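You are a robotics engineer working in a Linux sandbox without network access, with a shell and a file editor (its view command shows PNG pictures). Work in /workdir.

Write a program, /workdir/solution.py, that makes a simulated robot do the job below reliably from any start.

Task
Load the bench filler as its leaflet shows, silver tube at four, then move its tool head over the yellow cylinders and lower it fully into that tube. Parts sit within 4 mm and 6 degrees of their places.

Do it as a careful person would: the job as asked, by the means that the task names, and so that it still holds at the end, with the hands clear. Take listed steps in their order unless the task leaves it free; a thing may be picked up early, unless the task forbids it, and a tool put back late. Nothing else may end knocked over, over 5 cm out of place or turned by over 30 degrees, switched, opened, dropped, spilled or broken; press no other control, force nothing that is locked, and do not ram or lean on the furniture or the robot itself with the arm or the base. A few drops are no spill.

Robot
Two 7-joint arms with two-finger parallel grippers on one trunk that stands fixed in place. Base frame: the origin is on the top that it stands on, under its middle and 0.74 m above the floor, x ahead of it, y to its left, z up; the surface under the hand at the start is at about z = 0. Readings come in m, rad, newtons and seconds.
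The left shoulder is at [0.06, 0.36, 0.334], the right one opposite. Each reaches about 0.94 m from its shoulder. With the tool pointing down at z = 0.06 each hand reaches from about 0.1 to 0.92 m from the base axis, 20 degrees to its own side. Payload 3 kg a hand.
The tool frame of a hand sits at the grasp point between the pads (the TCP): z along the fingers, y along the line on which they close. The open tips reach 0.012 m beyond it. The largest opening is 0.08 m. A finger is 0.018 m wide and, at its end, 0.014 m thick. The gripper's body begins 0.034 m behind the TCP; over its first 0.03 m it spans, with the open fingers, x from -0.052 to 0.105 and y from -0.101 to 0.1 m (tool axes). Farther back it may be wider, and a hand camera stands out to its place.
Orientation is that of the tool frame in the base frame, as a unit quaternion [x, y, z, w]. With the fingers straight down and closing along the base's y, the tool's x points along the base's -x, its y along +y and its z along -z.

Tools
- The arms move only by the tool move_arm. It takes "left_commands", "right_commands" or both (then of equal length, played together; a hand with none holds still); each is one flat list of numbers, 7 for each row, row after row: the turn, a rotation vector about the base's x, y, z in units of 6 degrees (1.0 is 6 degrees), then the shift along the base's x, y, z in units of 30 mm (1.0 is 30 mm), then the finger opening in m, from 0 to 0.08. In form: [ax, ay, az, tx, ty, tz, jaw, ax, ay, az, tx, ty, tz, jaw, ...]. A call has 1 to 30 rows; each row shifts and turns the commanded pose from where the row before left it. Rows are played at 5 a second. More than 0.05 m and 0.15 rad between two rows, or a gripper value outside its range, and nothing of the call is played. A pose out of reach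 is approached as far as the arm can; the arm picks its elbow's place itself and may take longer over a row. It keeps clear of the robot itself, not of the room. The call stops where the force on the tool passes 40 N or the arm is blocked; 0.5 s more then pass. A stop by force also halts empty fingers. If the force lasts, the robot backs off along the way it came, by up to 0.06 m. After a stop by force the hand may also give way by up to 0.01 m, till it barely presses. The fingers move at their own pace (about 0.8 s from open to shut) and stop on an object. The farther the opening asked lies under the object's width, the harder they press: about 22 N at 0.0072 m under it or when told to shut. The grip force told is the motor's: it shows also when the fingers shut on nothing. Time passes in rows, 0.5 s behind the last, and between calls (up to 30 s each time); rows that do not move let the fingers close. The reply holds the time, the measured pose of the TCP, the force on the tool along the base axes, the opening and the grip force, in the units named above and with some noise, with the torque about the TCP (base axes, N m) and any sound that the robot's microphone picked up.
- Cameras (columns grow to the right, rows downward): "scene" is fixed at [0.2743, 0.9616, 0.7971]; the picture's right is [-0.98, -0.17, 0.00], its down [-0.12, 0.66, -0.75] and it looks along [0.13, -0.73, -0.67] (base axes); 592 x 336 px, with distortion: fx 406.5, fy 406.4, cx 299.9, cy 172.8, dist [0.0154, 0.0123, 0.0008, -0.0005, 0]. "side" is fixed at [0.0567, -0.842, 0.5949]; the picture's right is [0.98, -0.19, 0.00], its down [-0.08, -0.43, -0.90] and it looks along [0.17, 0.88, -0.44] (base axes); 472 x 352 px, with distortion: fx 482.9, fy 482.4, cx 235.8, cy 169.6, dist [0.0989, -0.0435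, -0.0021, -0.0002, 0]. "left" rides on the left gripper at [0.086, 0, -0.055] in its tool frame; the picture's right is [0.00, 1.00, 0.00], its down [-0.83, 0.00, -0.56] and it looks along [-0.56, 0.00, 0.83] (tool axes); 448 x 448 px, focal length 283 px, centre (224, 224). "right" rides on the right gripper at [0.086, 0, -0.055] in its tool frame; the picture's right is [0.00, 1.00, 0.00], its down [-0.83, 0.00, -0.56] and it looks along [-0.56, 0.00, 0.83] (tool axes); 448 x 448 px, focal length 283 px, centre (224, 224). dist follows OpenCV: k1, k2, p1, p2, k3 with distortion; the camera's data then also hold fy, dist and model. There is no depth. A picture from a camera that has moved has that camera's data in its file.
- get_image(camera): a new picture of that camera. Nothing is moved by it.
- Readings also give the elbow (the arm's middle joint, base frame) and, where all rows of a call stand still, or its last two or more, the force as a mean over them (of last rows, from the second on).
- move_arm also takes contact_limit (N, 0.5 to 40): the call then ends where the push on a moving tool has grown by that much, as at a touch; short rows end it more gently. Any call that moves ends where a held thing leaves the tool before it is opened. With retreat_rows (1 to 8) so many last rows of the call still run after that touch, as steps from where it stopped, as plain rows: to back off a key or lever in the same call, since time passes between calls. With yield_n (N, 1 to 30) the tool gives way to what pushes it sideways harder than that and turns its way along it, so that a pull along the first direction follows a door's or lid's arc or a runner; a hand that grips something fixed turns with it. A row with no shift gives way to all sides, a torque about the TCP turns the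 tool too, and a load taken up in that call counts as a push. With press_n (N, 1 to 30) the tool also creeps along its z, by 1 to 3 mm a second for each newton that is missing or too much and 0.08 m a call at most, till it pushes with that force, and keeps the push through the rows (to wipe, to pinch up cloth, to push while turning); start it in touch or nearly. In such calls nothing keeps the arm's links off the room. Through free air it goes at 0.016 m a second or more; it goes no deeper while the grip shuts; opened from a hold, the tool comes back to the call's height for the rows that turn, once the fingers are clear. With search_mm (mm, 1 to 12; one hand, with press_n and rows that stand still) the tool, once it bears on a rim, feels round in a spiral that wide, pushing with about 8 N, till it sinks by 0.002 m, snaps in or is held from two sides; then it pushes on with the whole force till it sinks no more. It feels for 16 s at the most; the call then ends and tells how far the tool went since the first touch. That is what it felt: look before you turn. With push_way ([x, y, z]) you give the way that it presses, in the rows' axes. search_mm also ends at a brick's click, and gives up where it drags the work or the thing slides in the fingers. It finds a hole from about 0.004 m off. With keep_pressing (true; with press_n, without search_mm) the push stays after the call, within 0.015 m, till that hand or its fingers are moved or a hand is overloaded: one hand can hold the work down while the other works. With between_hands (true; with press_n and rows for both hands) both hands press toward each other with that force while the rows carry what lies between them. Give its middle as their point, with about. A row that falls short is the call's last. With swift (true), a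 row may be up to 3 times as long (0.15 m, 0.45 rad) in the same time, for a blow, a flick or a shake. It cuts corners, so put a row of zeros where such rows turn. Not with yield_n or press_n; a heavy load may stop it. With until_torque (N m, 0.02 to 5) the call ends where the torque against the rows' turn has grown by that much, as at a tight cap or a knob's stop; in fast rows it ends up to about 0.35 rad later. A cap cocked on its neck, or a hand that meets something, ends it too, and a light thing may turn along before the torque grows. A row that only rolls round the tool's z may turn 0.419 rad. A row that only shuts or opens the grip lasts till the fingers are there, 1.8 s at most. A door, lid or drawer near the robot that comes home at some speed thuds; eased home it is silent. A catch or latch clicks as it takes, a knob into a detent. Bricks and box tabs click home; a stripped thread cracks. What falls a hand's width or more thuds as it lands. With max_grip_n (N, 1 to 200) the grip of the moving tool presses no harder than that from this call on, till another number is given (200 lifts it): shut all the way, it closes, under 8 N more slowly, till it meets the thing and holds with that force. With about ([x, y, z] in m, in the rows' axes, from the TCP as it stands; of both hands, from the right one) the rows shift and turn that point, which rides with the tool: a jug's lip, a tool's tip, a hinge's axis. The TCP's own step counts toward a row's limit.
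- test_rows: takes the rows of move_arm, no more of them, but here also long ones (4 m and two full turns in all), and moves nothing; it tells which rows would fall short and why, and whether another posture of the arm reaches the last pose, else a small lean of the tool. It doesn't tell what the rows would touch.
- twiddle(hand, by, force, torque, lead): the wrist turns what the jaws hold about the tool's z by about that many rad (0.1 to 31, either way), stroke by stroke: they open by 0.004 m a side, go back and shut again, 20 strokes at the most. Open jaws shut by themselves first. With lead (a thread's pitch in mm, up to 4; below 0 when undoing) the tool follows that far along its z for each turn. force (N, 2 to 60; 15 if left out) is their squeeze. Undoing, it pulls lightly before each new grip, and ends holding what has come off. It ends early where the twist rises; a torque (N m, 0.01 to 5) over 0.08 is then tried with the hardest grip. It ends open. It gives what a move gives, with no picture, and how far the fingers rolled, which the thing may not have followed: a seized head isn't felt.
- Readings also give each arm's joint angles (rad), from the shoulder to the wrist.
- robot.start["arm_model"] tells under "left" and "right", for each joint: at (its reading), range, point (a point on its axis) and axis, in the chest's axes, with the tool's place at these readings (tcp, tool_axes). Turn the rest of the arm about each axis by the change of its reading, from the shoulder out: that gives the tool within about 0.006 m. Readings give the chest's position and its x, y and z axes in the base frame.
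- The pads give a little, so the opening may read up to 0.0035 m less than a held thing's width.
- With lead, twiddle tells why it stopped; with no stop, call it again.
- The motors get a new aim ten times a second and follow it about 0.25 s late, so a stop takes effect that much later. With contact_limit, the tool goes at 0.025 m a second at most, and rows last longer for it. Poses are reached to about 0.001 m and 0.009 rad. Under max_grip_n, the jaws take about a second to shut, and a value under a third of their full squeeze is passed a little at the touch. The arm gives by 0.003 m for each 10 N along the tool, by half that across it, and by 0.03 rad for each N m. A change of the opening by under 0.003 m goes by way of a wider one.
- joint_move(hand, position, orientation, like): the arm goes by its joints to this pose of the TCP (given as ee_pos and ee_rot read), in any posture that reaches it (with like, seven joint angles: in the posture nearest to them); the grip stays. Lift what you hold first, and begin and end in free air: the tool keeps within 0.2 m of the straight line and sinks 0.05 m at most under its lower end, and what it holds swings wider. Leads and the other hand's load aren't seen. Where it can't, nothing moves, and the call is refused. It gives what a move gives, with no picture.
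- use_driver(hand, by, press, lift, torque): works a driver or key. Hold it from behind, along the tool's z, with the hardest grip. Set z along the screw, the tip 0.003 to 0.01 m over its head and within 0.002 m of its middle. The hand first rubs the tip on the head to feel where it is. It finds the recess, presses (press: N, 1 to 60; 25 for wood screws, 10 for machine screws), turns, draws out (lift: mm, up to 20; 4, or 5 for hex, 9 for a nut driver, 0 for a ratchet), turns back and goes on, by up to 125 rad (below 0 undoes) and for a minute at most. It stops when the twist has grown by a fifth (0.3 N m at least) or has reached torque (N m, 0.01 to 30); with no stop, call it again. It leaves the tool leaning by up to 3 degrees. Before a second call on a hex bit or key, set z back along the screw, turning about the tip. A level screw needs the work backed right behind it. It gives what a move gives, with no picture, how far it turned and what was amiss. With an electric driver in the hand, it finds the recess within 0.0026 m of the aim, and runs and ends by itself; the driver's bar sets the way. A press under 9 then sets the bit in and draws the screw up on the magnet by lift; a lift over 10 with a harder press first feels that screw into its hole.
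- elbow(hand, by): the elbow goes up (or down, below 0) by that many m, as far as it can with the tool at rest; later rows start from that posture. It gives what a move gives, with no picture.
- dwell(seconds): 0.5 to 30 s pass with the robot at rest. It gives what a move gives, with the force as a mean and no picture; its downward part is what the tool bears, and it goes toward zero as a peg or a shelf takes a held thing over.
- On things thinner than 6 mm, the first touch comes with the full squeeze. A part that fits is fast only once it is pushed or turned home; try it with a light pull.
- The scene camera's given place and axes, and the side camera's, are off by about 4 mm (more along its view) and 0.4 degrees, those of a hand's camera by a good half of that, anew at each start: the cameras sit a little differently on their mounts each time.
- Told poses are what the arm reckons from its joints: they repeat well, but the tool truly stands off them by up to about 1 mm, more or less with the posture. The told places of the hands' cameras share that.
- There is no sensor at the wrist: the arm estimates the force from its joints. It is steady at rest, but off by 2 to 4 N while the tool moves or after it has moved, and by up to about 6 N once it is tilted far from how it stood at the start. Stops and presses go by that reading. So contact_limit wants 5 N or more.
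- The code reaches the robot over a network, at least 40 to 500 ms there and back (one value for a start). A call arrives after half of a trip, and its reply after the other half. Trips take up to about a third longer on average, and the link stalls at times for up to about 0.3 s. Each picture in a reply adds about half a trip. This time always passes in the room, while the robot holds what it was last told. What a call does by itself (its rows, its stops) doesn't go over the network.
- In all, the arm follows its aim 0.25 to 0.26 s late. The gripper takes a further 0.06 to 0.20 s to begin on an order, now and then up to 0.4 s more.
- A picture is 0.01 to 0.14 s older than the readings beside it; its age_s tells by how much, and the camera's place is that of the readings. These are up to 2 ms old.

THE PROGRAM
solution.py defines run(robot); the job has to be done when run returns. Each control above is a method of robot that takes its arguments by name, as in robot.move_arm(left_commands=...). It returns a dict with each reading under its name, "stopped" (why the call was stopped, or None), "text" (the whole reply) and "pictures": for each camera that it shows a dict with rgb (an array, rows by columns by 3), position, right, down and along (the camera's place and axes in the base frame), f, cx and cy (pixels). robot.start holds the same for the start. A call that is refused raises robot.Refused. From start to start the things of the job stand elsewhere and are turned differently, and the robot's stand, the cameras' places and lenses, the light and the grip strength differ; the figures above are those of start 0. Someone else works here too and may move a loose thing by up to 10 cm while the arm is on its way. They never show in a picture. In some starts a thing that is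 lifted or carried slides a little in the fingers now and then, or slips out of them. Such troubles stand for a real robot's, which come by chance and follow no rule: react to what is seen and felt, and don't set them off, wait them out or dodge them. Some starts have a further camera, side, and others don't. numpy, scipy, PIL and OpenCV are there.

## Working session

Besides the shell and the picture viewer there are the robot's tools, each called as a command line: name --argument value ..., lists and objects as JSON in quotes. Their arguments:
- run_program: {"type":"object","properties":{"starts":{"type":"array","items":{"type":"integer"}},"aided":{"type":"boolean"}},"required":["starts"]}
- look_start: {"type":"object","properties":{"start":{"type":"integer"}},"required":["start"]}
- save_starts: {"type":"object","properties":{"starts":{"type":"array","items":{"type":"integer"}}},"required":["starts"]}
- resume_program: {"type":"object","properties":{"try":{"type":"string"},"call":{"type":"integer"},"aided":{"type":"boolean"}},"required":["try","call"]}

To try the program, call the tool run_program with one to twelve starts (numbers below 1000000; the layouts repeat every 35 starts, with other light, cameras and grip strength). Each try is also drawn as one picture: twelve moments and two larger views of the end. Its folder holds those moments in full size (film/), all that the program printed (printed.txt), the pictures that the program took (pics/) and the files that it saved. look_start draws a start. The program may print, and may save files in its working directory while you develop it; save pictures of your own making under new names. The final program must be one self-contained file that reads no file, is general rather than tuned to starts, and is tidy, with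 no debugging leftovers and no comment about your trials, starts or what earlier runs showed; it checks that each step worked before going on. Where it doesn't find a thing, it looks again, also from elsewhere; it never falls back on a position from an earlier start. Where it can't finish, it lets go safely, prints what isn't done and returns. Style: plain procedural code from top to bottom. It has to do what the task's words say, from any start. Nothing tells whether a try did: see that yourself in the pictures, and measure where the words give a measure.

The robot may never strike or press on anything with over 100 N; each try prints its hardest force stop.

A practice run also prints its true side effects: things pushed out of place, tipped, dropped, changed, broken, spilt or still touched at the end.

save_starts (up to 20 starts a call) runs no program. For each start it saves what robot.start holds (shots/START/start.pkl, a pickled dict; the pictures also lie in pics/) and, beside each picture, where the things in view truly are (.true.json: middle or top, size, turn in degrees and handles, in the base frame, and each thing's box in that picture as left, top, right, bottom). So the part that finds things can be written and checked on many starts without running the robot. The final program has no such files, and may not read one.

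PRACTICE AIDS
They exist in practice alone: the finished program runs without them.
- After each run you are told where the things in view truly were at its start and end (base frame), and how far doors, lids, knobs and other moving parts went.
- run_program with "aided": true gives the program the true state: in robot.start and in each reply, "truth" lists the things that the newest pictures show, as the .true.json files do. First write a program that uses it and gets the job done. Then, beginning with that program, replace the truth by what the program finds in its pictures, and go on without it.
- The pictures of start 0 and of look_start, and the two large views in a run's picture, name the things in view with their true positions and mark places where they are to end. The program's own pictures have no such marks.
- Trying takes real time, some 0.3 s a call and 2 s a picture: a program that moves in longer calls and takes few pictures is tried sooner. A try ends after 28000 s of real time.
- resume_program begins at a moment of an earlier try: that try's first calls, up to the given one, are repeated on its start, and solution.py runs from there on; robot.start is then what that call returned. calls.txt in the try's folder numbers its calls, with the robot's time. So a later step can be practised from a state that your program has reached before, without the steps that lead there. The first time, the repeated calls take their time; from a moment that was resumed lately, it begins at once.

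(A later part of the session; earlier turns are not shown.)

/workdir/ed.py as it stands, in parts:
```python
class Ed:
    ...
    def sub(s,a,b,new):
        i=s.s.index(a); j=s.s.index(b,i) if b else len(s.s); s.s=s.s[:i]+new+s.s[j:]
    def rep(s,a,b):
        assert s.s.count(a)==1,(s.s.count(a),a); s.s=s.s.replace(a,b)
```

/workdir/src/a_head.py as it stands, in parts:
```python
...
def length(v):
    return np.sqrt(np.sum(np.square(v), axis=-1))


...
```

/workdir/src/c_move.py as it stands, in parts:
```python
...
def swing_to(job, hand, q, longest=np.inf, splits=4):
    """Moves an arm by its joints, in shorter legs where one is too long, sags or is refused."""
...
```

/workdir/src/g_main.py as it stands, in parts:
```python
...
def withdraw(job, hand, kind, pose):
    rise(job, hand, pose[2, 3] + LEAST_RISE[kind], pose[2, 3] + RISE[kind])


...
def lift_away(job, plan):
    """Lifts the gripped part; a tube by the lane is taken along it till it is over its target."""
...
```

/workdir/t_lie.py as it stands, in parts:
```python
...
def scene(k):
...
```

```bash
cd /workdir; for f in runs/01[478]*/log.txt runs/022*/log.txt; do grep -B3 "LOST holder" $f | cut -c1-110 | sed "s|^|${f:5:11} |"; done | head -60; sed -n '/CARRY tube/,$p' runs/018_start8/log.txt | awk '/CARRY/{n++} n==2||n==3' | cut -c1-100
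```

```text
014_start0/ [45 84 p10] put plan cost 3.00 [ 1.32  0.61 -0.17  1.73 -0.22  0.54 -2.3 ]
014_start0/ [46 89 p10] TEXT joint_move stopped (right hand): the held thing left the tool; the commanded pose is now the 
014_start0/ [46 89 p10]  jm right [0.3595 0.2971 0.1684] qerr 0.009
014_start0/ [46 89 p10] LOST holder [0.3597 0.2966 0.1682] 0.0
014_start0/ --
014_start0/ [120 230 p22] put plan cost 1.26 [ 2.81  0.55 -1.88  2.88  0.43  0.42  1.02]
014_start0/ [121 234 p22] TEXT joint_move stopped (left hand): the held thing left the tool; the commanded pose is now the
014_start0/ [121 234 p22]  jm left [ 0.3629 -0.0197  0.1905] qerr 0.711
014_start0/ [121 234 p22] LOST holder [ 0.3365 -0.0674  0.1998] 0.0
017_start5/ [68 90 p14]   adjust [-0.3 -0.4 -0. ] [ 0.   0.  -0.2]
017_start5/ [71 95 p14]   forget holder 3 [ 0.4191 -0.1068  0.035 ]
017_start5/ [72 97 p14] TEXT move_arm stopped in row 3 (right hand): the held thing left the tool; the commanded pose is n
017_start5/ [72 97 p14] LOST holder [ 0.4195 -0.107   0.1078] 0.0
017_start5/ --
017_start5/ [153 198 p28]   adjust [ 0.4 -0.1 -0. ] [-0.   0.  -0.5]
017_start5/ [156 203 p28]   forget holder 0 [ 0.3039 -0.2374  0.035 ]
017_start5/ [157 205 p28] TEXT move_arm stopped in row 3 (left hand): the held thing left the tool; the commanded pose is 
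017_start5/ [157 205 p28] LOST holder [ 0.3038 -0.2375  0.1079] 0.0
018_start5/ [96 128 p18] put plan cost 1.11 [ 1.22  0.47 -0.16  2.1  -0.41  0.3  -2.19]
018_start5/ [97 131 p18] TEXT joint_move stopped (right hand): the held thing left the tool; the commanded pose is now the
018_start5/ [97 131 p18]  jm right [0.3604 0.1955 0.1225] qerr 1.209
018_start5/ [97 131 p18] LOST holder [0.3289 0.0694 0.1201] 0.0
018_start9/ [137 169 p27]  jm right [ 0.3476 -0.0651  0.1431] qerr 0.125
018_start9/ [138 173 p27] TEXT joint_move stopped (right hand): the held thing left the tool; the commanded pose is now th
018_start9/ [138 173 p27]  jm right [0.3609 0.1185 0.1244] qerr 0.018
018_start9/ [138 173 p27] LOST holder [0.3609 0.1185 0.1244] 0.0
018_start9/ --
018_start9/ [182 234 p35] put plan cost 0.95 [ 1.23  0.09 -0.4   2.62 -0.33  0.42  1.66]
018_start9/ [183 237 p35] TEXT joint_move stopped (left hand): the held thing left the tool; the commanded pose is now the
018_start9/ [183 237 p35]  jm left [0.3603 0.0432 0.1241] qerr 0.914
018_start9/ [183 237 p35] LOST holder [ 0.317  -0.0742  0.1058] 0.0
022_start17 [101 150 p16]   adjust [ 1.7 -1.2 -0. ] [ 0.   0.  -1.3]
022_start17 [104 155 p16]   forget holder 3 [0.0891 0.0594 0.035 ]
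022_start17 [105 157 p16] TEXT move_arm stopped in row 3 (right hand): the held thing left the tool; the commanded pose is
022_start17 [105 157 p16] LOST holder [0.0889 0.0592 0.108 ] 0.0
022_start22 [118 155 p21]   adjust [ 0.6 -1.6 -0. ] [ 0.  -0.  -1.2]
022_start22 [121 160 p21]   forget holder 3 [ 0.3932 -0.1964  0.035 ]
022_start22 [122 162 p21] TEXT move_arm stopped in row 3 (right hand): the held thing left the tool; the commanded pose is
022_start22 [122 162 p21] LOST holder [ 0.3929 -0.1964  0.1081] 0.0
022_start5/ [44 60 p10]   adjust [-0.4 -0.4 -0. ] [ 0. -0. -2.]
022_start5/ [47 66 p10]   forget holder 2 [ 0.1776 -0.0377  0.035 ]
022_start5/ [48 68 p10] TEXT move_arm stopped in row 3 (right hand): the held thing left the tool; the commanded pose is n
022_start5/ [48 68 p10] LOST holder [ 0.1776 -0.0374  0.1082] 0.0
022_start5/ --
022_start5/ [85 111 p16]   adjust [-0.1  0.4 -0. ] [-0.  0.  1.]
022_start5/ [88 116 p16]   forget holder 3 [ 0.4189 -0.1066  0.035 ]
022_start5/ [89 118 p16] TEXT move_arm stopped in row 3 (right hand): the held thing left the tool; the commanded pose is 
022_start5/ [89 118 p16] LOST holder [ 0.419  -0.1064  0.1074] 0.0
[211 291 p40] CARRY tube 7 left cost 1.34 [0.2971 0.5708 0.1072] [-0.15  0.09 -0.98] to [0.3598 0.11
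[213 296 p40]  jm left [0.3282 0.3064 0.3485] qerr 0.003
[214 298 p40]  jm left [0.2971 0.5708 0.3372] qerr 0.008
[215 299 p40]  jm left [0.2971 0.5708 0.2072] qerr 0.026
[218 301 p41]   locate tube seated 0.88 true [0.297, 0.57, 0.063] err [-0.1  1.  -0.3] tilt 0.0/0 ya
[218 301 p41]   adjust [-0.2  0.2  0. ] [ 0. -0.  0.]
[221 306 p41]   forget tube 7 [0.2969 0.571  0.0627]
[222 308 p41] put plan cost 0.51 [ 0.96 -0.26 -0.27  2.6  -0.15  0.96 -0.24]
[223 311 p41]  jm left [0.3029 0.6163 0.228 ] qerr 0.024
[224 314 p41]  jm left [0.5806 0.4692 0.2469] qerr 0.003
[225 317 p41]  jm left [0.3603 0.1191 0.2301] qerr 0.045
[227 318 p42]   held share 0.88 change [-0.2  1.3 -0.6] [-0.2  0.1 -0.6] true [0.361, 0.12, 0.183] e
[227 318 p42]   target share 0.83 [-0.3 -0.  -0. ] [0.3595 0.1189 0.0281]
[231 322 p43]   held share 0.88 change [0.2 0.2 0. ] [ 0.1 -0.1 -0.1] true [0.36, 0.118, 0.152] err 
[231 322 p43]   target share 0.84 [-0.2 -0.4  0. ] [0.3596 0.1186 0.0281]
[232 324 p43]   before [-0.1  0.3 68.3] [ 0.14  0.01 -0.  ]
[233 328 p43] TEXT move_arm stopped in row 18 (left hand): the force on the tool changed by as much 
[233 328 p43]   down [ 0.6 -0.   2.1] [-0.4  1.   2.1]
[236 331 p44]   held share 0.87 change [-0.2  0.1 -0.1] [0.1 0.2 0.5] true [0.359, 0.117, 0.151] err
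[236 331 p44]   target share 0.83 [-0.1 -0.1 -0. ] [0.3597 0.1189 0.0281]
[237 333 p44]   before [-0.5  0.3 68.1] [-0.25  0.06  0.01]
[238 337 p44] TEXT move_arm stopped in row 18 (left hand): the force on the tool changed by as much 
[239 354 p44] TEXT move_arm None ['the left tool went since the first touch: [-0.0036, -0.0012, -0.0
[239 354 p44]   down [-3.6 -1.6 -0.2] [2.6 1.3 1.7]
[243 359 p45]   locate tube seated 0.93 true [0.358, 0.118, 0.086] err [ 0.9  0.5 -0.4] tilt 0.0/0 y
[243 359 p45] CARRY tube 9 left cost 1.21 [0.4133 0.5704 0.1072] [ 0.17 -0.3  -0.94] to [0.3598 0.19
[245 363 p45]  jm left [0.5773 0.1701 0.2323] qerr 0.076
[246 366 p45]  jm left [0.4133 0.5704 0.2072] qerr 0.013
[249 368 p46]   locate tube seated 0.84 true [0.413, 0.57, 0.063] err [-0.4  0.6 -0.3] tilt 0.0/0 ya
[249 368 p46]   adjust [-0.7  0.1  0. ] [ 0. -0. -0.]
[252 373 p46]   forget tube 9 [0.4126 0.5706 0.0627]
[253 375 p46] put plan cost 0.39 [ 0.57 -0.41 -0.21  2.76  0.3   0.94  0.97]
[254 378 p46]  jm left [0.4119 0.5705 0.4077] qerr 0.005
[255 380 p46]  jm left [0.4873 0.3701 0.309 ] qerr 0.029
[256 381 p46]  jm left [0.3598 0.1949 0.2306] qerr 0.014
[258 382 p47]   held share 0.81 change [-1.3 -1.   3.1] [ 0.3 -0.7  0.4] true [0.359, 0.195, 0.186] 
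[258 382 p47]   target share 0.88 [-0.6 -0.2 -0. ] [0.3592 0.1948 0.0281]
[262 386 p48]   held share 0.80 change [-0.3 -0.1  0.1] [-0.   0.1  0.4] true [0.361, 0.196, 0.151] 
[262 386 p48]   target share 0.95 [-0.8 -0.4 -0. ] [0.359  0.1946 0.0281]
[263 388 p48]   before [ 0.   0.1 68.1] [ 0.2  -0.17 -0.  ]
[264 392 p48] TEXT move_arm stopped in row 18 (left hand): the force on the tool changed by as much 
[264 392 p48]   down [ 0.4 -0.1  3.1] [-0.3  2.7 -0.1]
[267 394 p49]   held share 0.81 change [-0.2  0.2 -0.1] [0.1 0.2 0.4] true [0.36, 0.196, 0.15] err [
[267 394 p49]   target share 0.95 [-0.2  0.1  0. ] [0.3596 0.1951 0.0281]
[268 396 p49]   before [-0.9 -0.1 67.6] [-0.22 -0.06  0.01]
[269 400 p49] TEXT move_arm stopped in row 18 (left hand): the force on the tool changed by as much 
[270 418 p49] TEXT move_arm None ['the left tool went since the first touch: [-0.0015, -0.0036, -0.0
[270 418 p49]   down [-1.7 -3.5  1.5] [3.4 0.7 7. ]
[274 422 p50]   locate tube seated 0.95 true [0.36, 0.194, 0.086] err [-0.1  0.7 -0.4] tilt 0.0/0 ya
```

```bash
cd /workdir; cat t_map.py; cat dev.py data.py mont.py | head -70; python - <<'E'
import cv2,numpy as np,glob
ims=[cv2.resize(cv2.imread(f),(444,252)) for s in (0,2,3,14,18,21) for f in glob.glob(f'shots/{s}/pics/*scene.png')[:1]]
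print(len(ims))
cv2.imwrite('v/a.png',np.vstack([np.hstack(ims[:3]),np.hstack(ims[3:6])]))
E
```

```text
from sim import *
from multiprocessing import Pool
XS=np.arange(-0.21,0.3,0.03); YS=np.arange(0.45,-0.16,-0.05)
def pickable(job,pose):
    src=S.shifted(pose,S.UP*0.004)
    for hand in S.HANDS:
        sol=S.obstacles(job,hand)
        for h in(0.102,0.058,0.014):
            poses=[src@S.frame(S.UP*h,S.pointing(sp,l)) for sp in(0,180) for l in(-90,-75,-60,-30,0,20,35,45,55,90)]
            poses=[p for p in poses if p[2,2]<0.1]
            if len(S.stances(job,hand,poses,sol,0.042,S.UP*0.07)[0]): return hand
def one(a):
    y0,y=a; job=newjob(y0); F=job['filler']; row=''
    for i in range(5): add(job,'holder',S.seat(F,'holder',i+1),'seated')
    sol=S.scenery(job)
    for x in XS:
        n=k=0
        for hd in np.radians(np.arange(0,180,22.5)):
            p=S.apply(F,(x,y,0)); p[2]=S.floor_at(job,p)
            pose=S.frame(p,S.turn(2,hd))@S.LYING['tube']; b=S.part_balls('tube',pose)
            if min((S.distance(s,b[:,:3])-b[:,3]).min() for s in sol)<-0.002: continue
            n+=1; k+=bool(pickable(job,pose))
        row+='  .' if not n else ' ##' if k==n else '%3d'%(10*k//n)
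    return '%5.2f'%y+row
if __name__=='__main__':
    with Pool(2) as P:
        M=[P.map(one,[(y0,y) for y in YS]) for y0 in(0.35,0.45,0.55)]
    print(' |'.join(['     '+''.join('%3d'%round(100*x) for x in XS)]*3))
    for r in zip(*M): print(' |'.join(r))
import sys,types,time,numpy as np,cv2
from data import *
np.set_printoptions(precision=4,suppress=True,linewidth=200)
def build(names=('a_head','b_kin','c_move','d_plan','e_see','f_find','g_main')):
    m=types.ModuleType('S'); m.log=lambda *a:(print(*a) if m.VERBOSE else None); m.VERBOSE=False; m.note=lambda **k:None; m.against=lambda *a:''
    for n in names: exec(compile(open(f'src/{n}.py').read(),f'src/{n}.py','exec'),m.__dict__)
    return m
S=build()
class R:
    def __init__(s,p): s.p=p
    def dwell(s,seconds): return s.p['now']
    def get_image(s,camera): return {'pictures':{camera:s.p['pic']}}
def mkjob():
    return dict(mount={h:np.eye(4) for h in S.HANDS},shoulder={'left':np.array([.06,.36,.334]),'right':np.array([.06,-.36,.334])},carriage=0.255,lowered=0,parts=[],filler=None,disproved=[],names=__import__('itertools').count())
def view(job,p):
    job['robot']=R(p); job['now']=p['now']; return S.shoot(job,p['cam'])
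def draw(p,v,items,scale=1,crop=None):
    I=cv2.resize(np.ascontiguousarray(p['pic']['rgb'][...,::-1]),None,fx=scale,fy=scale,interpolation=cv2.INTER_CUBIC); c=None
    for shape,pose,solids,col in items:
        for ch,pieces in S.SHAPES[shape].items():
            pts,n=S.outline(v,pose,pieces,solids,np.zeros((0,2))); px=(S.project(v,S.apply(pose,pts))+0.5)*scale-0.5
            if c is None: c=(S.project(v,S.apply(pose,np.vstack(pieces)))+0.5)*scale; c=(c.min(0)+c.max(0))/2
            for u in px: cv2.circle(I,tuple(np.round(u).astype(int)),0,col,-1)
    if crop: I=cv2.getRectSubPix(I,crop,tuple(np.round(c)+0.5))
    return np.ascontiguousarray(I[::-1,::-1])
def calib(P,job=None):
    job=job or mkjob()
    V=[view(job,p) for p in P if p['tag']=='cal']; job['mount'],job['filler']=S.fit_mounts([(v,f) for v in V for f in [S.spot_filler(v)] if f is not None])
    return job
def tpose(t):
    return S.frame([*t['centre'][:2],t['foot_top_z'][0]],S.turn(2,np.radians(t['yaw'])))
def kind_of(t): return 'tube' if 'tube' in t['name'] else 'holder' if 'yellow cyl' in t['name'] else None
def closest(job,p,kind):
    return min([t for t in things(p) if kind_of(t)==kind],key=lambda t:S.length(t['centre']-S.tool(job,p['cam'])[:3,3]+[0,0,.04]))
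def tsolids(job,p,but=None):
    sol=list(S.filler_solids(job).values())+S.room_solids(job)
    for t in things(p):
        if kind_of(t) and t is not but and t['tilt']<20: sol+=S.part_solids(dict(kind=kind_of(t),pose=tpose(t)))
    return sol
def drawm(p,v,items,scale=3,crop=(300,300)):
    I=cv2.resize(np.ascontiguousarray(p['pic']['rgb'][...,::-1]),None,fx=scale,fy=scale,interpolation=cv2.INTER_CUBIC); c=None
    for shape,pose,solids in items:
        px=np.zeros((0,2))
        for ch,pieces in S.SHAPES[shape].items():
            pts,n=S.outline(v,pose,pieces,solids,px); px=S.project(v,S.apply(pose,pts)); pieces=list(S.SHAPES[shape].values())[-1]
            if c is None: c=(S.project(v,S.apply(pose,np.vstack(pieces)))+0.5)*scale; c=(c.min(0)+c.max(0))/2
            if not len(pts): continue
            sharp=ch in('yellow','red'); off,con=S.edges(v['colour' if sharp else ch],px,n,3)
            pol=(S.sample(v[ch],px-3*n)>S.HUE)&(S.sample(v[ch],px+3*n)<S.HUE+0.05) if sharp else con>-1
            for u,o,k,g in zip(px,off,con,pol):
                col=(255,0,255) if not g else (255,0,0) if k<0.06 else (0,255,0) if abs(o)<1.2 else (0,0,255)
                cv2.circle(I,tuple(np.round((u+0.5)*scale-0.5).astype(int)),1,col,-1)
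    if crop: I=cv2.getRectSubPix(I,crop,tuple(np.round(c)+0.5))
    return np.ascontiguousarray(I[::-1,::-1])
def label(I,t):
    cv2.putText(I,t,(3,14),0,0.45,(0,0,0),3); cv2.putText(I,t,(3,14),0,0.45,(255,255,255),1); return I
import pickle,glob,numpy as np,cv2
from mont import mont
RUNS={int(d.split('start')[1]):d for d in sorted(glob.glob('runs/01[23]_start*'))}
def load(s):
    P=pickle.load(open((RUNS[s] if isinstance(s,int) else s)+'/P.pkl','rb'))
    for i,p in enumerate(P): p['tag']=p.get('notes',[{}])[0].get('tag',''); p['i']=i
    return P
def up(p): return np.ascontiguousarray(p['pic']['rgb'][::-1,::-1,::-1])
def things(p): return p['truth']['things'] if isinstance(p['truth'],dict) else p['truth']
import sys,cv2,numpy as np
def mont(out,files,cols=2,s=1.0):
    ims=[cv2.imread(f) if isinstance(f,str) else f for f in files]
    ims=[cv2.resize(i,None,fx=s,fy=s,interpolation=cv2.INTER_CUBIC) for i in ims]
    H=max(i.shape[0] for i in ims);W=max(i.shape[1] for i in ims)
6
```

View /workdir/v/a.png

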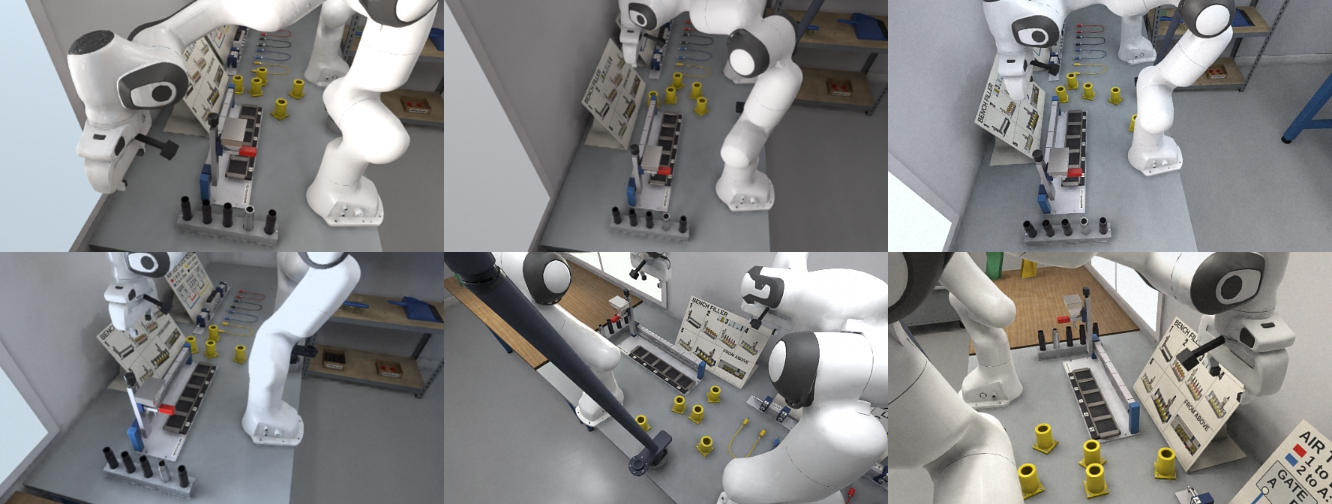

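```bash
cd /workdir; cat > toy.py <<'E'
# toy drop model, in the filler frame
import mujoco,numpy as np
def bx(x,y,z,extra=''): return f'<geom type="box" pos="{np.mean(x)} {np.mean(y)} {np.mean(z)}" size="{(x[1]-x[0])/2} {(y[1]-y[0])/2} {(z[1]-z[0])/2}" {extra}/>'
def cyl(x,y,r,z): return f'<geom type="cylinder" pos="{x} {y} {np.mean(z)}" size="{r} {(z[1]-z[0])/2}"/>'
def ring(x,y,r0,r1,z,n=10): return ''.join(f'<geom type="box" pos="{x+(r0+r1)/2*np.cos(a)} {y+(r0+r1)/2*np.sin(a)} {np.mean(z)}" euler="0 0 {a}" size="{(r1-r0)/2} {r1*np.tan(np.pi/n)*.9} {(z[1]-z[0])/2}"/>' for a in np.arange(n)*2*np.pi/n)
def model(y0,seated=(),racked=(),roll=2e-5,damp=0.6):
    oy=y0-0.255; g=bx((-0.5,0.355),(-1.3,0.53),(-0.04,0))+bx((0.355,0.5),(-2,2),(-1,1))+bx((-3,3),(-3,3),(-0.8,-0.74))
    g+=bx((-0.058,0.096),(-0.197,0.305),(0,.006))+bx((-0.053,0.036),(-0.197,0.197),(0,.016))+bx((-0.034,0.036),(-0.197,0.197),(0,.022))+bx((0.066,0.092),(-0.19,0.3),(0.058,0.102))
    g+=bx((0.064,0.096),(-0.197,-0.17),(0,0.111))+bx((0.064,0.096),(0.272,0.302),(0,0.111))+bx((0.042,0.067),(0.243,0.267),(0.05,0.3))+bx((-0.029,0.029),(0.214,0.296),(0.24,0.288))+bx((-0.063,0.045),(0.244,0.266),(0.195,0.22))
    for k in range(5):
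        y=(2-k)*0.076; g+=ring(0,y,0.014,0.0225,(0.02,0.086))+cyl(0,y,0.02,(0,0.028))
        if k+1 in seated: g+=cyl(0,y,0.013,(0.028,0.143))
        x=-0.005+(k-2)*0.058; g+=bx((x+0.0155,x+0.029),(0.349,0.401),(0,0.036))+bx((x-0.029,x-0.0155),(0.349,0.401),(0,0.036))
        if k in racked: g+=cyl(x,0.375,0.013,(0.005,0.12))
    g+=bx((-0.15,0.14),(0.349,0.3595),(0,0.036))+bx((-0.15,0.14),(0.3905,0.401),(0,0.036))+bx((-0.15,0.14),(0.349,0.401),(0,0.005))
    g+=f'<geom type="box" pos="{0.135+0.165*np.sin(.63)+.004} -0.1 {0.165*np.cos(.63)}" euler="0 0.63 0" size="0.004 0.215 0.165"/>'
    g+=bx((0.085,0.2),(-1.1,-0.43),(0,0.05))+bx((-0.22,0.09),(-1.1,-0.5),(0,0.006))+cyl(-0.36,-oy,0.05,(0,0.1))
    for s in(-1,1): g+=cyl(-0.3,s*0.36-oy,0.075,(0,0.3))+bx((-0.45,-0.3),(s*0.36-oy-0.09,s*0.36-oy+0.09),(0,0.05))
    return mujoco.MjModel.from_xml_string(f'''<mujoco><compiler angle="radian"/><option timestep="0.002" cone="elliptic"/><default><geom condim="6" friction="0.6 0.002 {roll}" solref="0.008 {damp}"/></default>
    <worldbody>{g}<body><freejoint/><inertial pos="0 0 -0.003" mass="0.02" diaginertia="2.4e-5 2.4e-5 3e-6"/><geom type="cylinder" size="0.013 0.0575"/></body></worldbody></mujoco>''')
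def drop(m,p,v,rng,w=0.6):
    d=mujoco.MjData(m); d.qpos[:3]=np.add(p,(0,0,0.0575)); t=rng.normal(0,0.01,2); d.qpos[3:]=(1,*t/2,0); d.qvel[:3]=v; d.qvel[3:5]=rng.normal(0,w,2)
    for k in range(40):
        mujoco.mj_step(m,d,150)
        if np.abs(d.qvel[:3]).max()<0.002 and np.abs(d.qvel[3:]).max()<0.1 or d.qpos[2]<-0.1: break
    R=np.zeros(9); mujoco.mju_quat2Mat(R,d.qpos[3:]); return d.qpos[:3].copy(),R.reshape(3,3)
if __name__=='__main__':
    import time; rng=np.random.default_rng(0)
    for roll in(2e-5,1e-4):
      for damp in(0.3,0.6,1):
        m=model(0.45,roll=roll,damp=damp); out=[]; t=time.time()
        for h in(0.03,0.05,0.12):
            R=[drop(m,(-0.15,-0.25,h),(0,0.08,0),rng) for _ in range(30)]; D=np.array([np.hypot(p[0]+.15,p[1]+.25) for p,r in R if r[2,2]<0.9] or [0])
            out.append(f'h{h} stand {np.mean([r[2,2]>0.9 for p,r in R]):.2f} d {np.percentile(D,[25,50,85]).round(2)}')
        print(roll,damp,out,round(time.time()-t,1))
E
python toy.py
```

```text
2e-05 0.3 ['h0.03 stand 0.30 d [0.1  0.12 0.27]', 'h0.05 stand 0.33 d [0.09 0.14 0.34]', 'h0.12 stand 0.13 d [0.1  0.14 0.27]'] 3.2
2e-05 0.6 ['h0.03 stand 0.47 d [0.08 0.11 0.17]', 'h0.05 stand 0.50 d [0.1  0.14 0.26]', 'h0.12 stand 0.07 d [0.08 0.1  0.17]'] 2.2
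2e-05 1 ['h0.03 stand 0.53 d [0.08 0.12 0.29]', 'h0.05 stand 0.47 d [0.1  0.18 0.27]', 'h0.12 stand 0.13 d [0.08 0.12 0.34]'] 2.0
0.0001 0.3 ['h0.03 stand 0.13 d [0.08 0.12 0.18]', 'h0.05 stand 0.40 d [0.09 0.16 0.23]', 'h0.12 stand 0.17 d [0.1  0.14 0.25]'] 3.6
0.0001 0.6 ['h0.03 stand 0.47 d [0.08 0.15 0.35]', 'h0.05 stand 0.33 d [0.08 0.09 0.19]', 'h0.12 stand 0.07 d [0.08 0.1  0.18]'] 2.3
0.0001 1 ['h0.03 stand 0.50 d [0.1  0.12 0.24]', 'h0.05 stand 0.53 d [0.09 0.1  0.18]', 'h0.12 stand 0.23 d [0.08 0.09 0.16]'] 2.4
```

```bash
cd /workdir; cat > toy2.py <<'E'
from toy import *
from multiprocessing import Pool
from collections import Counter
def cls(p,r,y0=0.45):
    x,y,z=p; ax=r[:,2]
    if z<0: return 'F'
    if abs(ax[2])>0.95: return 'ok'
    if 0.02<x<0.1 and -0.2<y<0.3 and z<0.05: return 'C'
    if z>0.035: return 'T'
    if 0.1<=x<0.165 and -0.3<y<0.27: return 'R'
    if x>=0.165 and y<0.15: return 'L'
    if -0.06<x<0.1 and 0.17<y<0.35: return 'H'
    if -0.11<x<0.03 and -0.22<y<0.3: return 'E'
    if np.hypot(x+0.3,y-(0.615-y0))<0.2: return 'B'
    if np.hypot(x+0.3,y-(-0.105-y0))<0.15 or y<-0.45: return 'b'
    if x>0.3: return 'W'
    return 'ok'
def one(a):
    p,v=a; rng=np.random.default_rng(0); m=model(0.45)
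    c=Counter(cls(*drop(m,np.add(p,[*rng.normal(0,.008,2),0]),np.multiply(v,rng.uniform(0.2,1.2)),rng)) for _ in range(100))
    return f'{p} {v[:2]} '+' '.join(f'{k}{n}' for k,n in c.most_common())
if __name__=='__main__':
    Y=(0,-.15,0); X=(.15,0,0); N=(-.15,0,0)
    A=[((0.03,0.375,.047),X),((0.03,0.375,.13),X),((0.03,0.42,.047),X),((0.14,0.375,.047),X),((0.15,0.3,.05),Y),((0.15,0.3,.12),Y),((0.22,0.3,.05),Y),((0.15,0.2,.12),Y),((0.08,0.15,.12),Y),((0.04,0.05,.12),Y),((0,0.04,.1),Y),
       ((-0.05,0.375,.047),N),((-0.15,0.36,.047),Y),((-0.1,0.3,.05),Y),((-0.1,0.3,.15),Y),((-0.1,0.2,.05),Y),((-0.1,0.2,.15),Y),((-0.1,0.1,.12),Y),((-0.14,0.0,.1),Y),((-0.07,-0.05,.1),X),((0,0.3,.33),Y),((0,0.15,.25),Y)]
    print('\n'.join(Pool(2).map(one,A)))
E
OMP_NUM_THREADS=1 python toy2.py
```

```text
(0.03, 0.375, 0.047) (0.15, 0) ok49 F19 T19 H13
(0.03, 0.375, 0.13) (0.15, 0) F29 ok27 H21 T16 W4 B1 L1 C1
(0.03, 0.42, 0.047) (0.15, 0) ok60 F33 W6 T1
(0.14, 0.375, 0.047) (0.15, 0) F58 ok39 R2 W1
(0.15, 0.3, 0.05) (0, -0.15) ok53 W20 L10 R7 F4 T4 H2
(0.15, 0.3, 0.12) (0, -0.15) ok43 W27 L11 R6 T5 F5 H3
(0.22, 0.3, 0.05) (0, -0.15) ok67 W20 R6 L5 F2
(0.15, 0.2, 0.12) (0, -0.15) ok37 R36 T8 W8 C6 F3 L2
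(0.08, 0.15, 0.12) (0, -0.15) ok50 R20 T12 E5 F4 C3 L3 B2 H1
(0.04, 0.05, 0.12) (0, -0.15) ok65 R27 T5 E3
(0, 0.04, 0.1) (0, -0.15) ok31 R28 T16 B12 E6 F4 b1 C1 W1
(-0.05, 0.375, 0.047) (-0.15, 0) ok34 F30 T24 H8 E2 W1 B1
(-0.15, 0.36, 0.047) (0, -0.15) B30 ok26 F24 E20
(-0.1, 0.3, 0.05) (0, -0.15) ok42 B24 H20 E12 C1 F1
(-0.1, 0.3, 0.15) (0, -0.15) H34 B32 ok20 E11 F2 C1
(-0.1, 0.2, 0.05) (0, -0.15) ok61 B22 E11 H4 F2
(-0.1, 0.2, 0.15) (0, -0.15) ok43 B29 E15 F6 T3 H3 b1
(-0.1, 0.1, 0.12) (0, -0.15) ok47 B21 E18 F6 T6 b2
(-0.14, 0.0, 0.1) (0, -0.15) ok44 B27 E21 b5 F3
(-0.07, -0.05, 0.1) (0.15, 0) ok55 B28 T8 E6 F2 b1
(0, 0.3, 0.33) (0, -0.15) ok27 T23 F16 W12 R7 E6 B6 L1 C1 H1
(0, 0.15, 0.25) (0, -0.15) R30 ok20 E16 B12 T11 F3 C3 H2 W2 b1
```

```bash
cd /workdir; cp -r src src_lane_backup; cat ed.py; python - <<'E'
from ed import Ed
with Ed('a_head') as e:
    e.rep("from scipy import ndimage, sparse\n","from scipy import ndimage\n")
    e.rep("from scipy.sparse.csgraph import dijkstra\nfrom scipy.spatial import KDTree\n","")
with Ed('d_plan') as e:
    e.sub("\n# Tubes are carried upright and low","\n\ndef stances","")
    e.sub("def lane_spots","def plan_push","")
with Ed('g_main') as e:
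    e.sub("def lift_away","def measure","")
    e.rep("    lift_away(job, plan)\n","    withdraw(job, hand, kind, plan[\"pose\"])\n")
with Ed('c_move') as e:
    e.rep('''def swing_to(job, hand, q, longest=np.inf, splits=4):
    """Moves an arm by its joints, in shorter legs where one is too long, sags or is refused."""''','''def swing_to(job, hand, q, splits=4):
    """Moves an arm by its joints, in shorter legs where one sags or is refused."""''')
    e.rep("    if not sags and (length(path[-1] - path[0]) < longest or not splits):","    if not sags:")
    e.rep("/ 2, longest, splits - 1)\n            and swing_to(job, hand, q, longest, splits - 1))","/ 2, splits - 1)\n            and swing_to(job, hand, q, splits - 1))")
    e.rep("    longest = np.inf if load is None else 0.12\n","")
    e.rep("swing_to(job, hand, q, longest) for q in stops","swing_to(job, hand, q) for q in stops")
E
sed -n 12,24p src/d_plan.py; grep -n "^def " src/d_plan.py; sed -n 200,271p src/e_see.py
```

```text
class Ed:
    def __init__(s,name): s.f=f'src/{name}.py' if '.' not in name else name; s.s=open(s.f).read()
    def __enter__(s): return s
    def __exit__(s,t,*a):
        if t is None: open(s.f,'w').write(s.s)
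    def sub(s,a,b,new):
        i=s.s.index(a); j=s.s.index(b,i) if b else len(s.s); s.s=s.s[:i]+new+s.s[j:]
    def rep(s,a,b):
        assert s.s.count(a)==1,(s.s.count(a),a); s.s=s.s.replace(a,b)
PUSH = 0.07
HARD = 5.0
SPINS = np.arange(0, 360, 15)
SYMMETRY = {"holder": 90, "tube": 15}


def stances(job, hand, poses, solids, jaw, sweep=None, load=None):
    """Free postures for any of the tool poses: for each, the pose's index, its angles, its cost."""
    index, found = [], [np.zeros((0, 7))]
    for k, pose in enumerate(poses):
        if abs(pose[2, 1]) > 0.2:
            continue
        q = postures(job, hand, pose)
18:def stances(job, hand, poses, solids, jaw, sweep=None, load=None):
40:def is_free(job, hand, pose, jaw, without=()):
47:def cheapest(plans):
51:def plan_pick(job, part, target):
83:def plan_hovers(job, hand, poses, jaw, least, most, without=()):
92:def plan_put(job, hand, part, target):
100:def plan_push(job, part):
    rarity = np.sum(np.vstack(ways) @ np.vstack(ways).T > 0.95, axis=1) ** -0.5
    return (nudged(pose @ pivot, x[:6]) @ inverse(pivot),
            min(matched.sum() / max(len(trust), 30), matched @ rarity / max(rarity.sum(), 1)))


def peaks_of(image, size, count):
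    """The pixels of the highest local maxima."""
    rows, columns = np.nonzero(image == ndimage.maximum_filter(image, size))
    order = np.argsort(-image[rows, columns])[:count]
    return np.column_stack([columns, rows])[order]


def spot_filler(view):
    """The filler's pose, from five white labels in a row beside five dark nests, or None."""
    blur = 0.0035 * view["f"] / (view["pose"][2, 3] - LABEL_Z)
    light = cv2.GaussianBlur(view["light"], (0, 0), blur)
    peaks = peaks_of(light - cv2.GaussianBlur(light, (0, 0), 2 * blur), int(4 * blur), 250)
    spots = on_level(view, peaks, LABEL_Z)
    black = np.vstack([LABELS + by for by in ((-LABEL_X, 0, 0), (0, -0.022, 0), (0, 0.022, 0))])
    best, found = 1.05, None
    for a, b in spots[np.argwhere(np.abs(length(spots[:, None] - spots) - 4 * PITCH) < 0.018)]:
        pose = frame((a + b) / 2, turn(2, np.arctan2(b[0] - a[0], a[1] - b[1]))) @ frame(-LABELS[2])
        stretch = [1, length(a - b) / (4 * PITCH), 1]
        contrast = (sample(light, project(view, apply(pose, LABELS * stretch))).min()
                    / sample(light, project(view, apply(pose, black * stretch))).max())
        if contrast > best:
            best, found = contrast, pose
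    if found is None:
        return None
    spread = [0.005, 0.005, 0.01, 0.02, 1e-4, 0.03]
    found, share = fit(view, "labels", found, spread, [], (2 * blur, 2 * blur, 3, 3))
    log("filler contrast %.2f share %.2f" % (best, share))  #DBG
    return found if share > 0.7 else None


def fit_mounts(sightings):
    """How the cameras truly sit on the hands, and the filler's pose, from (view, filler) pairs."""
    def unpack(x):
        return ({"left": nudged(np.eye(4), x[:6]), "right": nudged(np.eye(4), x[6:12])},
                nudged(upright(sightings[0][1], 0.0), x[12:18]))

    def misses(x):
        mounts, filler = unpack(x)
        pixels = [project({**view, "pose": shifted(view["pose"], arm_error) @ mounts[view["hand"]]},
                          apply(filler, LABELS)) - project(view, apply(seen, LABELS))
                  for (view, seen), arm_error in zip(sightings, x[18:].reshape(-1, 3))]
        return np.append(np.ravel(pixels) / 0.15, x / spread)

    spread = np.array([0.0025, 0.0025, 0.005, 0.004, 0.004, 0.004] * 2
                      + [0.02, 0.02, 0.0006, 0.001, 0.001, 0.05] + [0.0003] * 3 * len(sightings))
    x = least_squares(misses, 0 * spread, x_scale=spread).x
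    log("mounts", (1000 * x[[0, 1, 2, 6, 7, 8]]).round(1), np.degrees(x[[3, 4, 5, 9, 10, 11]]).round(2), "rms %.2f" % (0.15 * misses(x)[:-len(x)].std()), unpack(x)[1][:3, 3], np.degrees(unpack(x)[1][1, 0]).round(2))  #DBG
    return unpack(x)


def spot_head(job, view):
    """Reads the carriage's place and the head's depth from the red handle; returns success."""
    red = cv2.GaussianBlur(np.float32(view["red"] > HUE + 0.07), (0, 0), 12)
    to_filler = inverse(job["filler"])
    eye = apply(to_filler, view["pose"][:3, 3])
    for point in apply(to_filler, on_level(view, peaks_of(red, 25, 3), HANDLE_Z)):
        _, y, z = eye + (point - eye) * (HANDLE_X - eye[0]) / (point[0] - eye[0])
        if abs(z - HANDLE_Z + HEAD_STROKE / 2) < HEAD_STROKE:
            pose, share = fit(view, "handle", job["filler"] @ frame((0, y, z - HANDLE_Z)),
                              [1e-5, 0.01, 0.01, 1e-5, 1e-5, 1e-5], [])
            log("head", (to_filler @ pose)[1:3, 3], "share %.2f" % share)  #DBG
            if share > 0.6:
                job["carriage"], job["lowered"] = (to_filler @ pose)[1:3, 3] * [1, -1]
                return True
    return False
```

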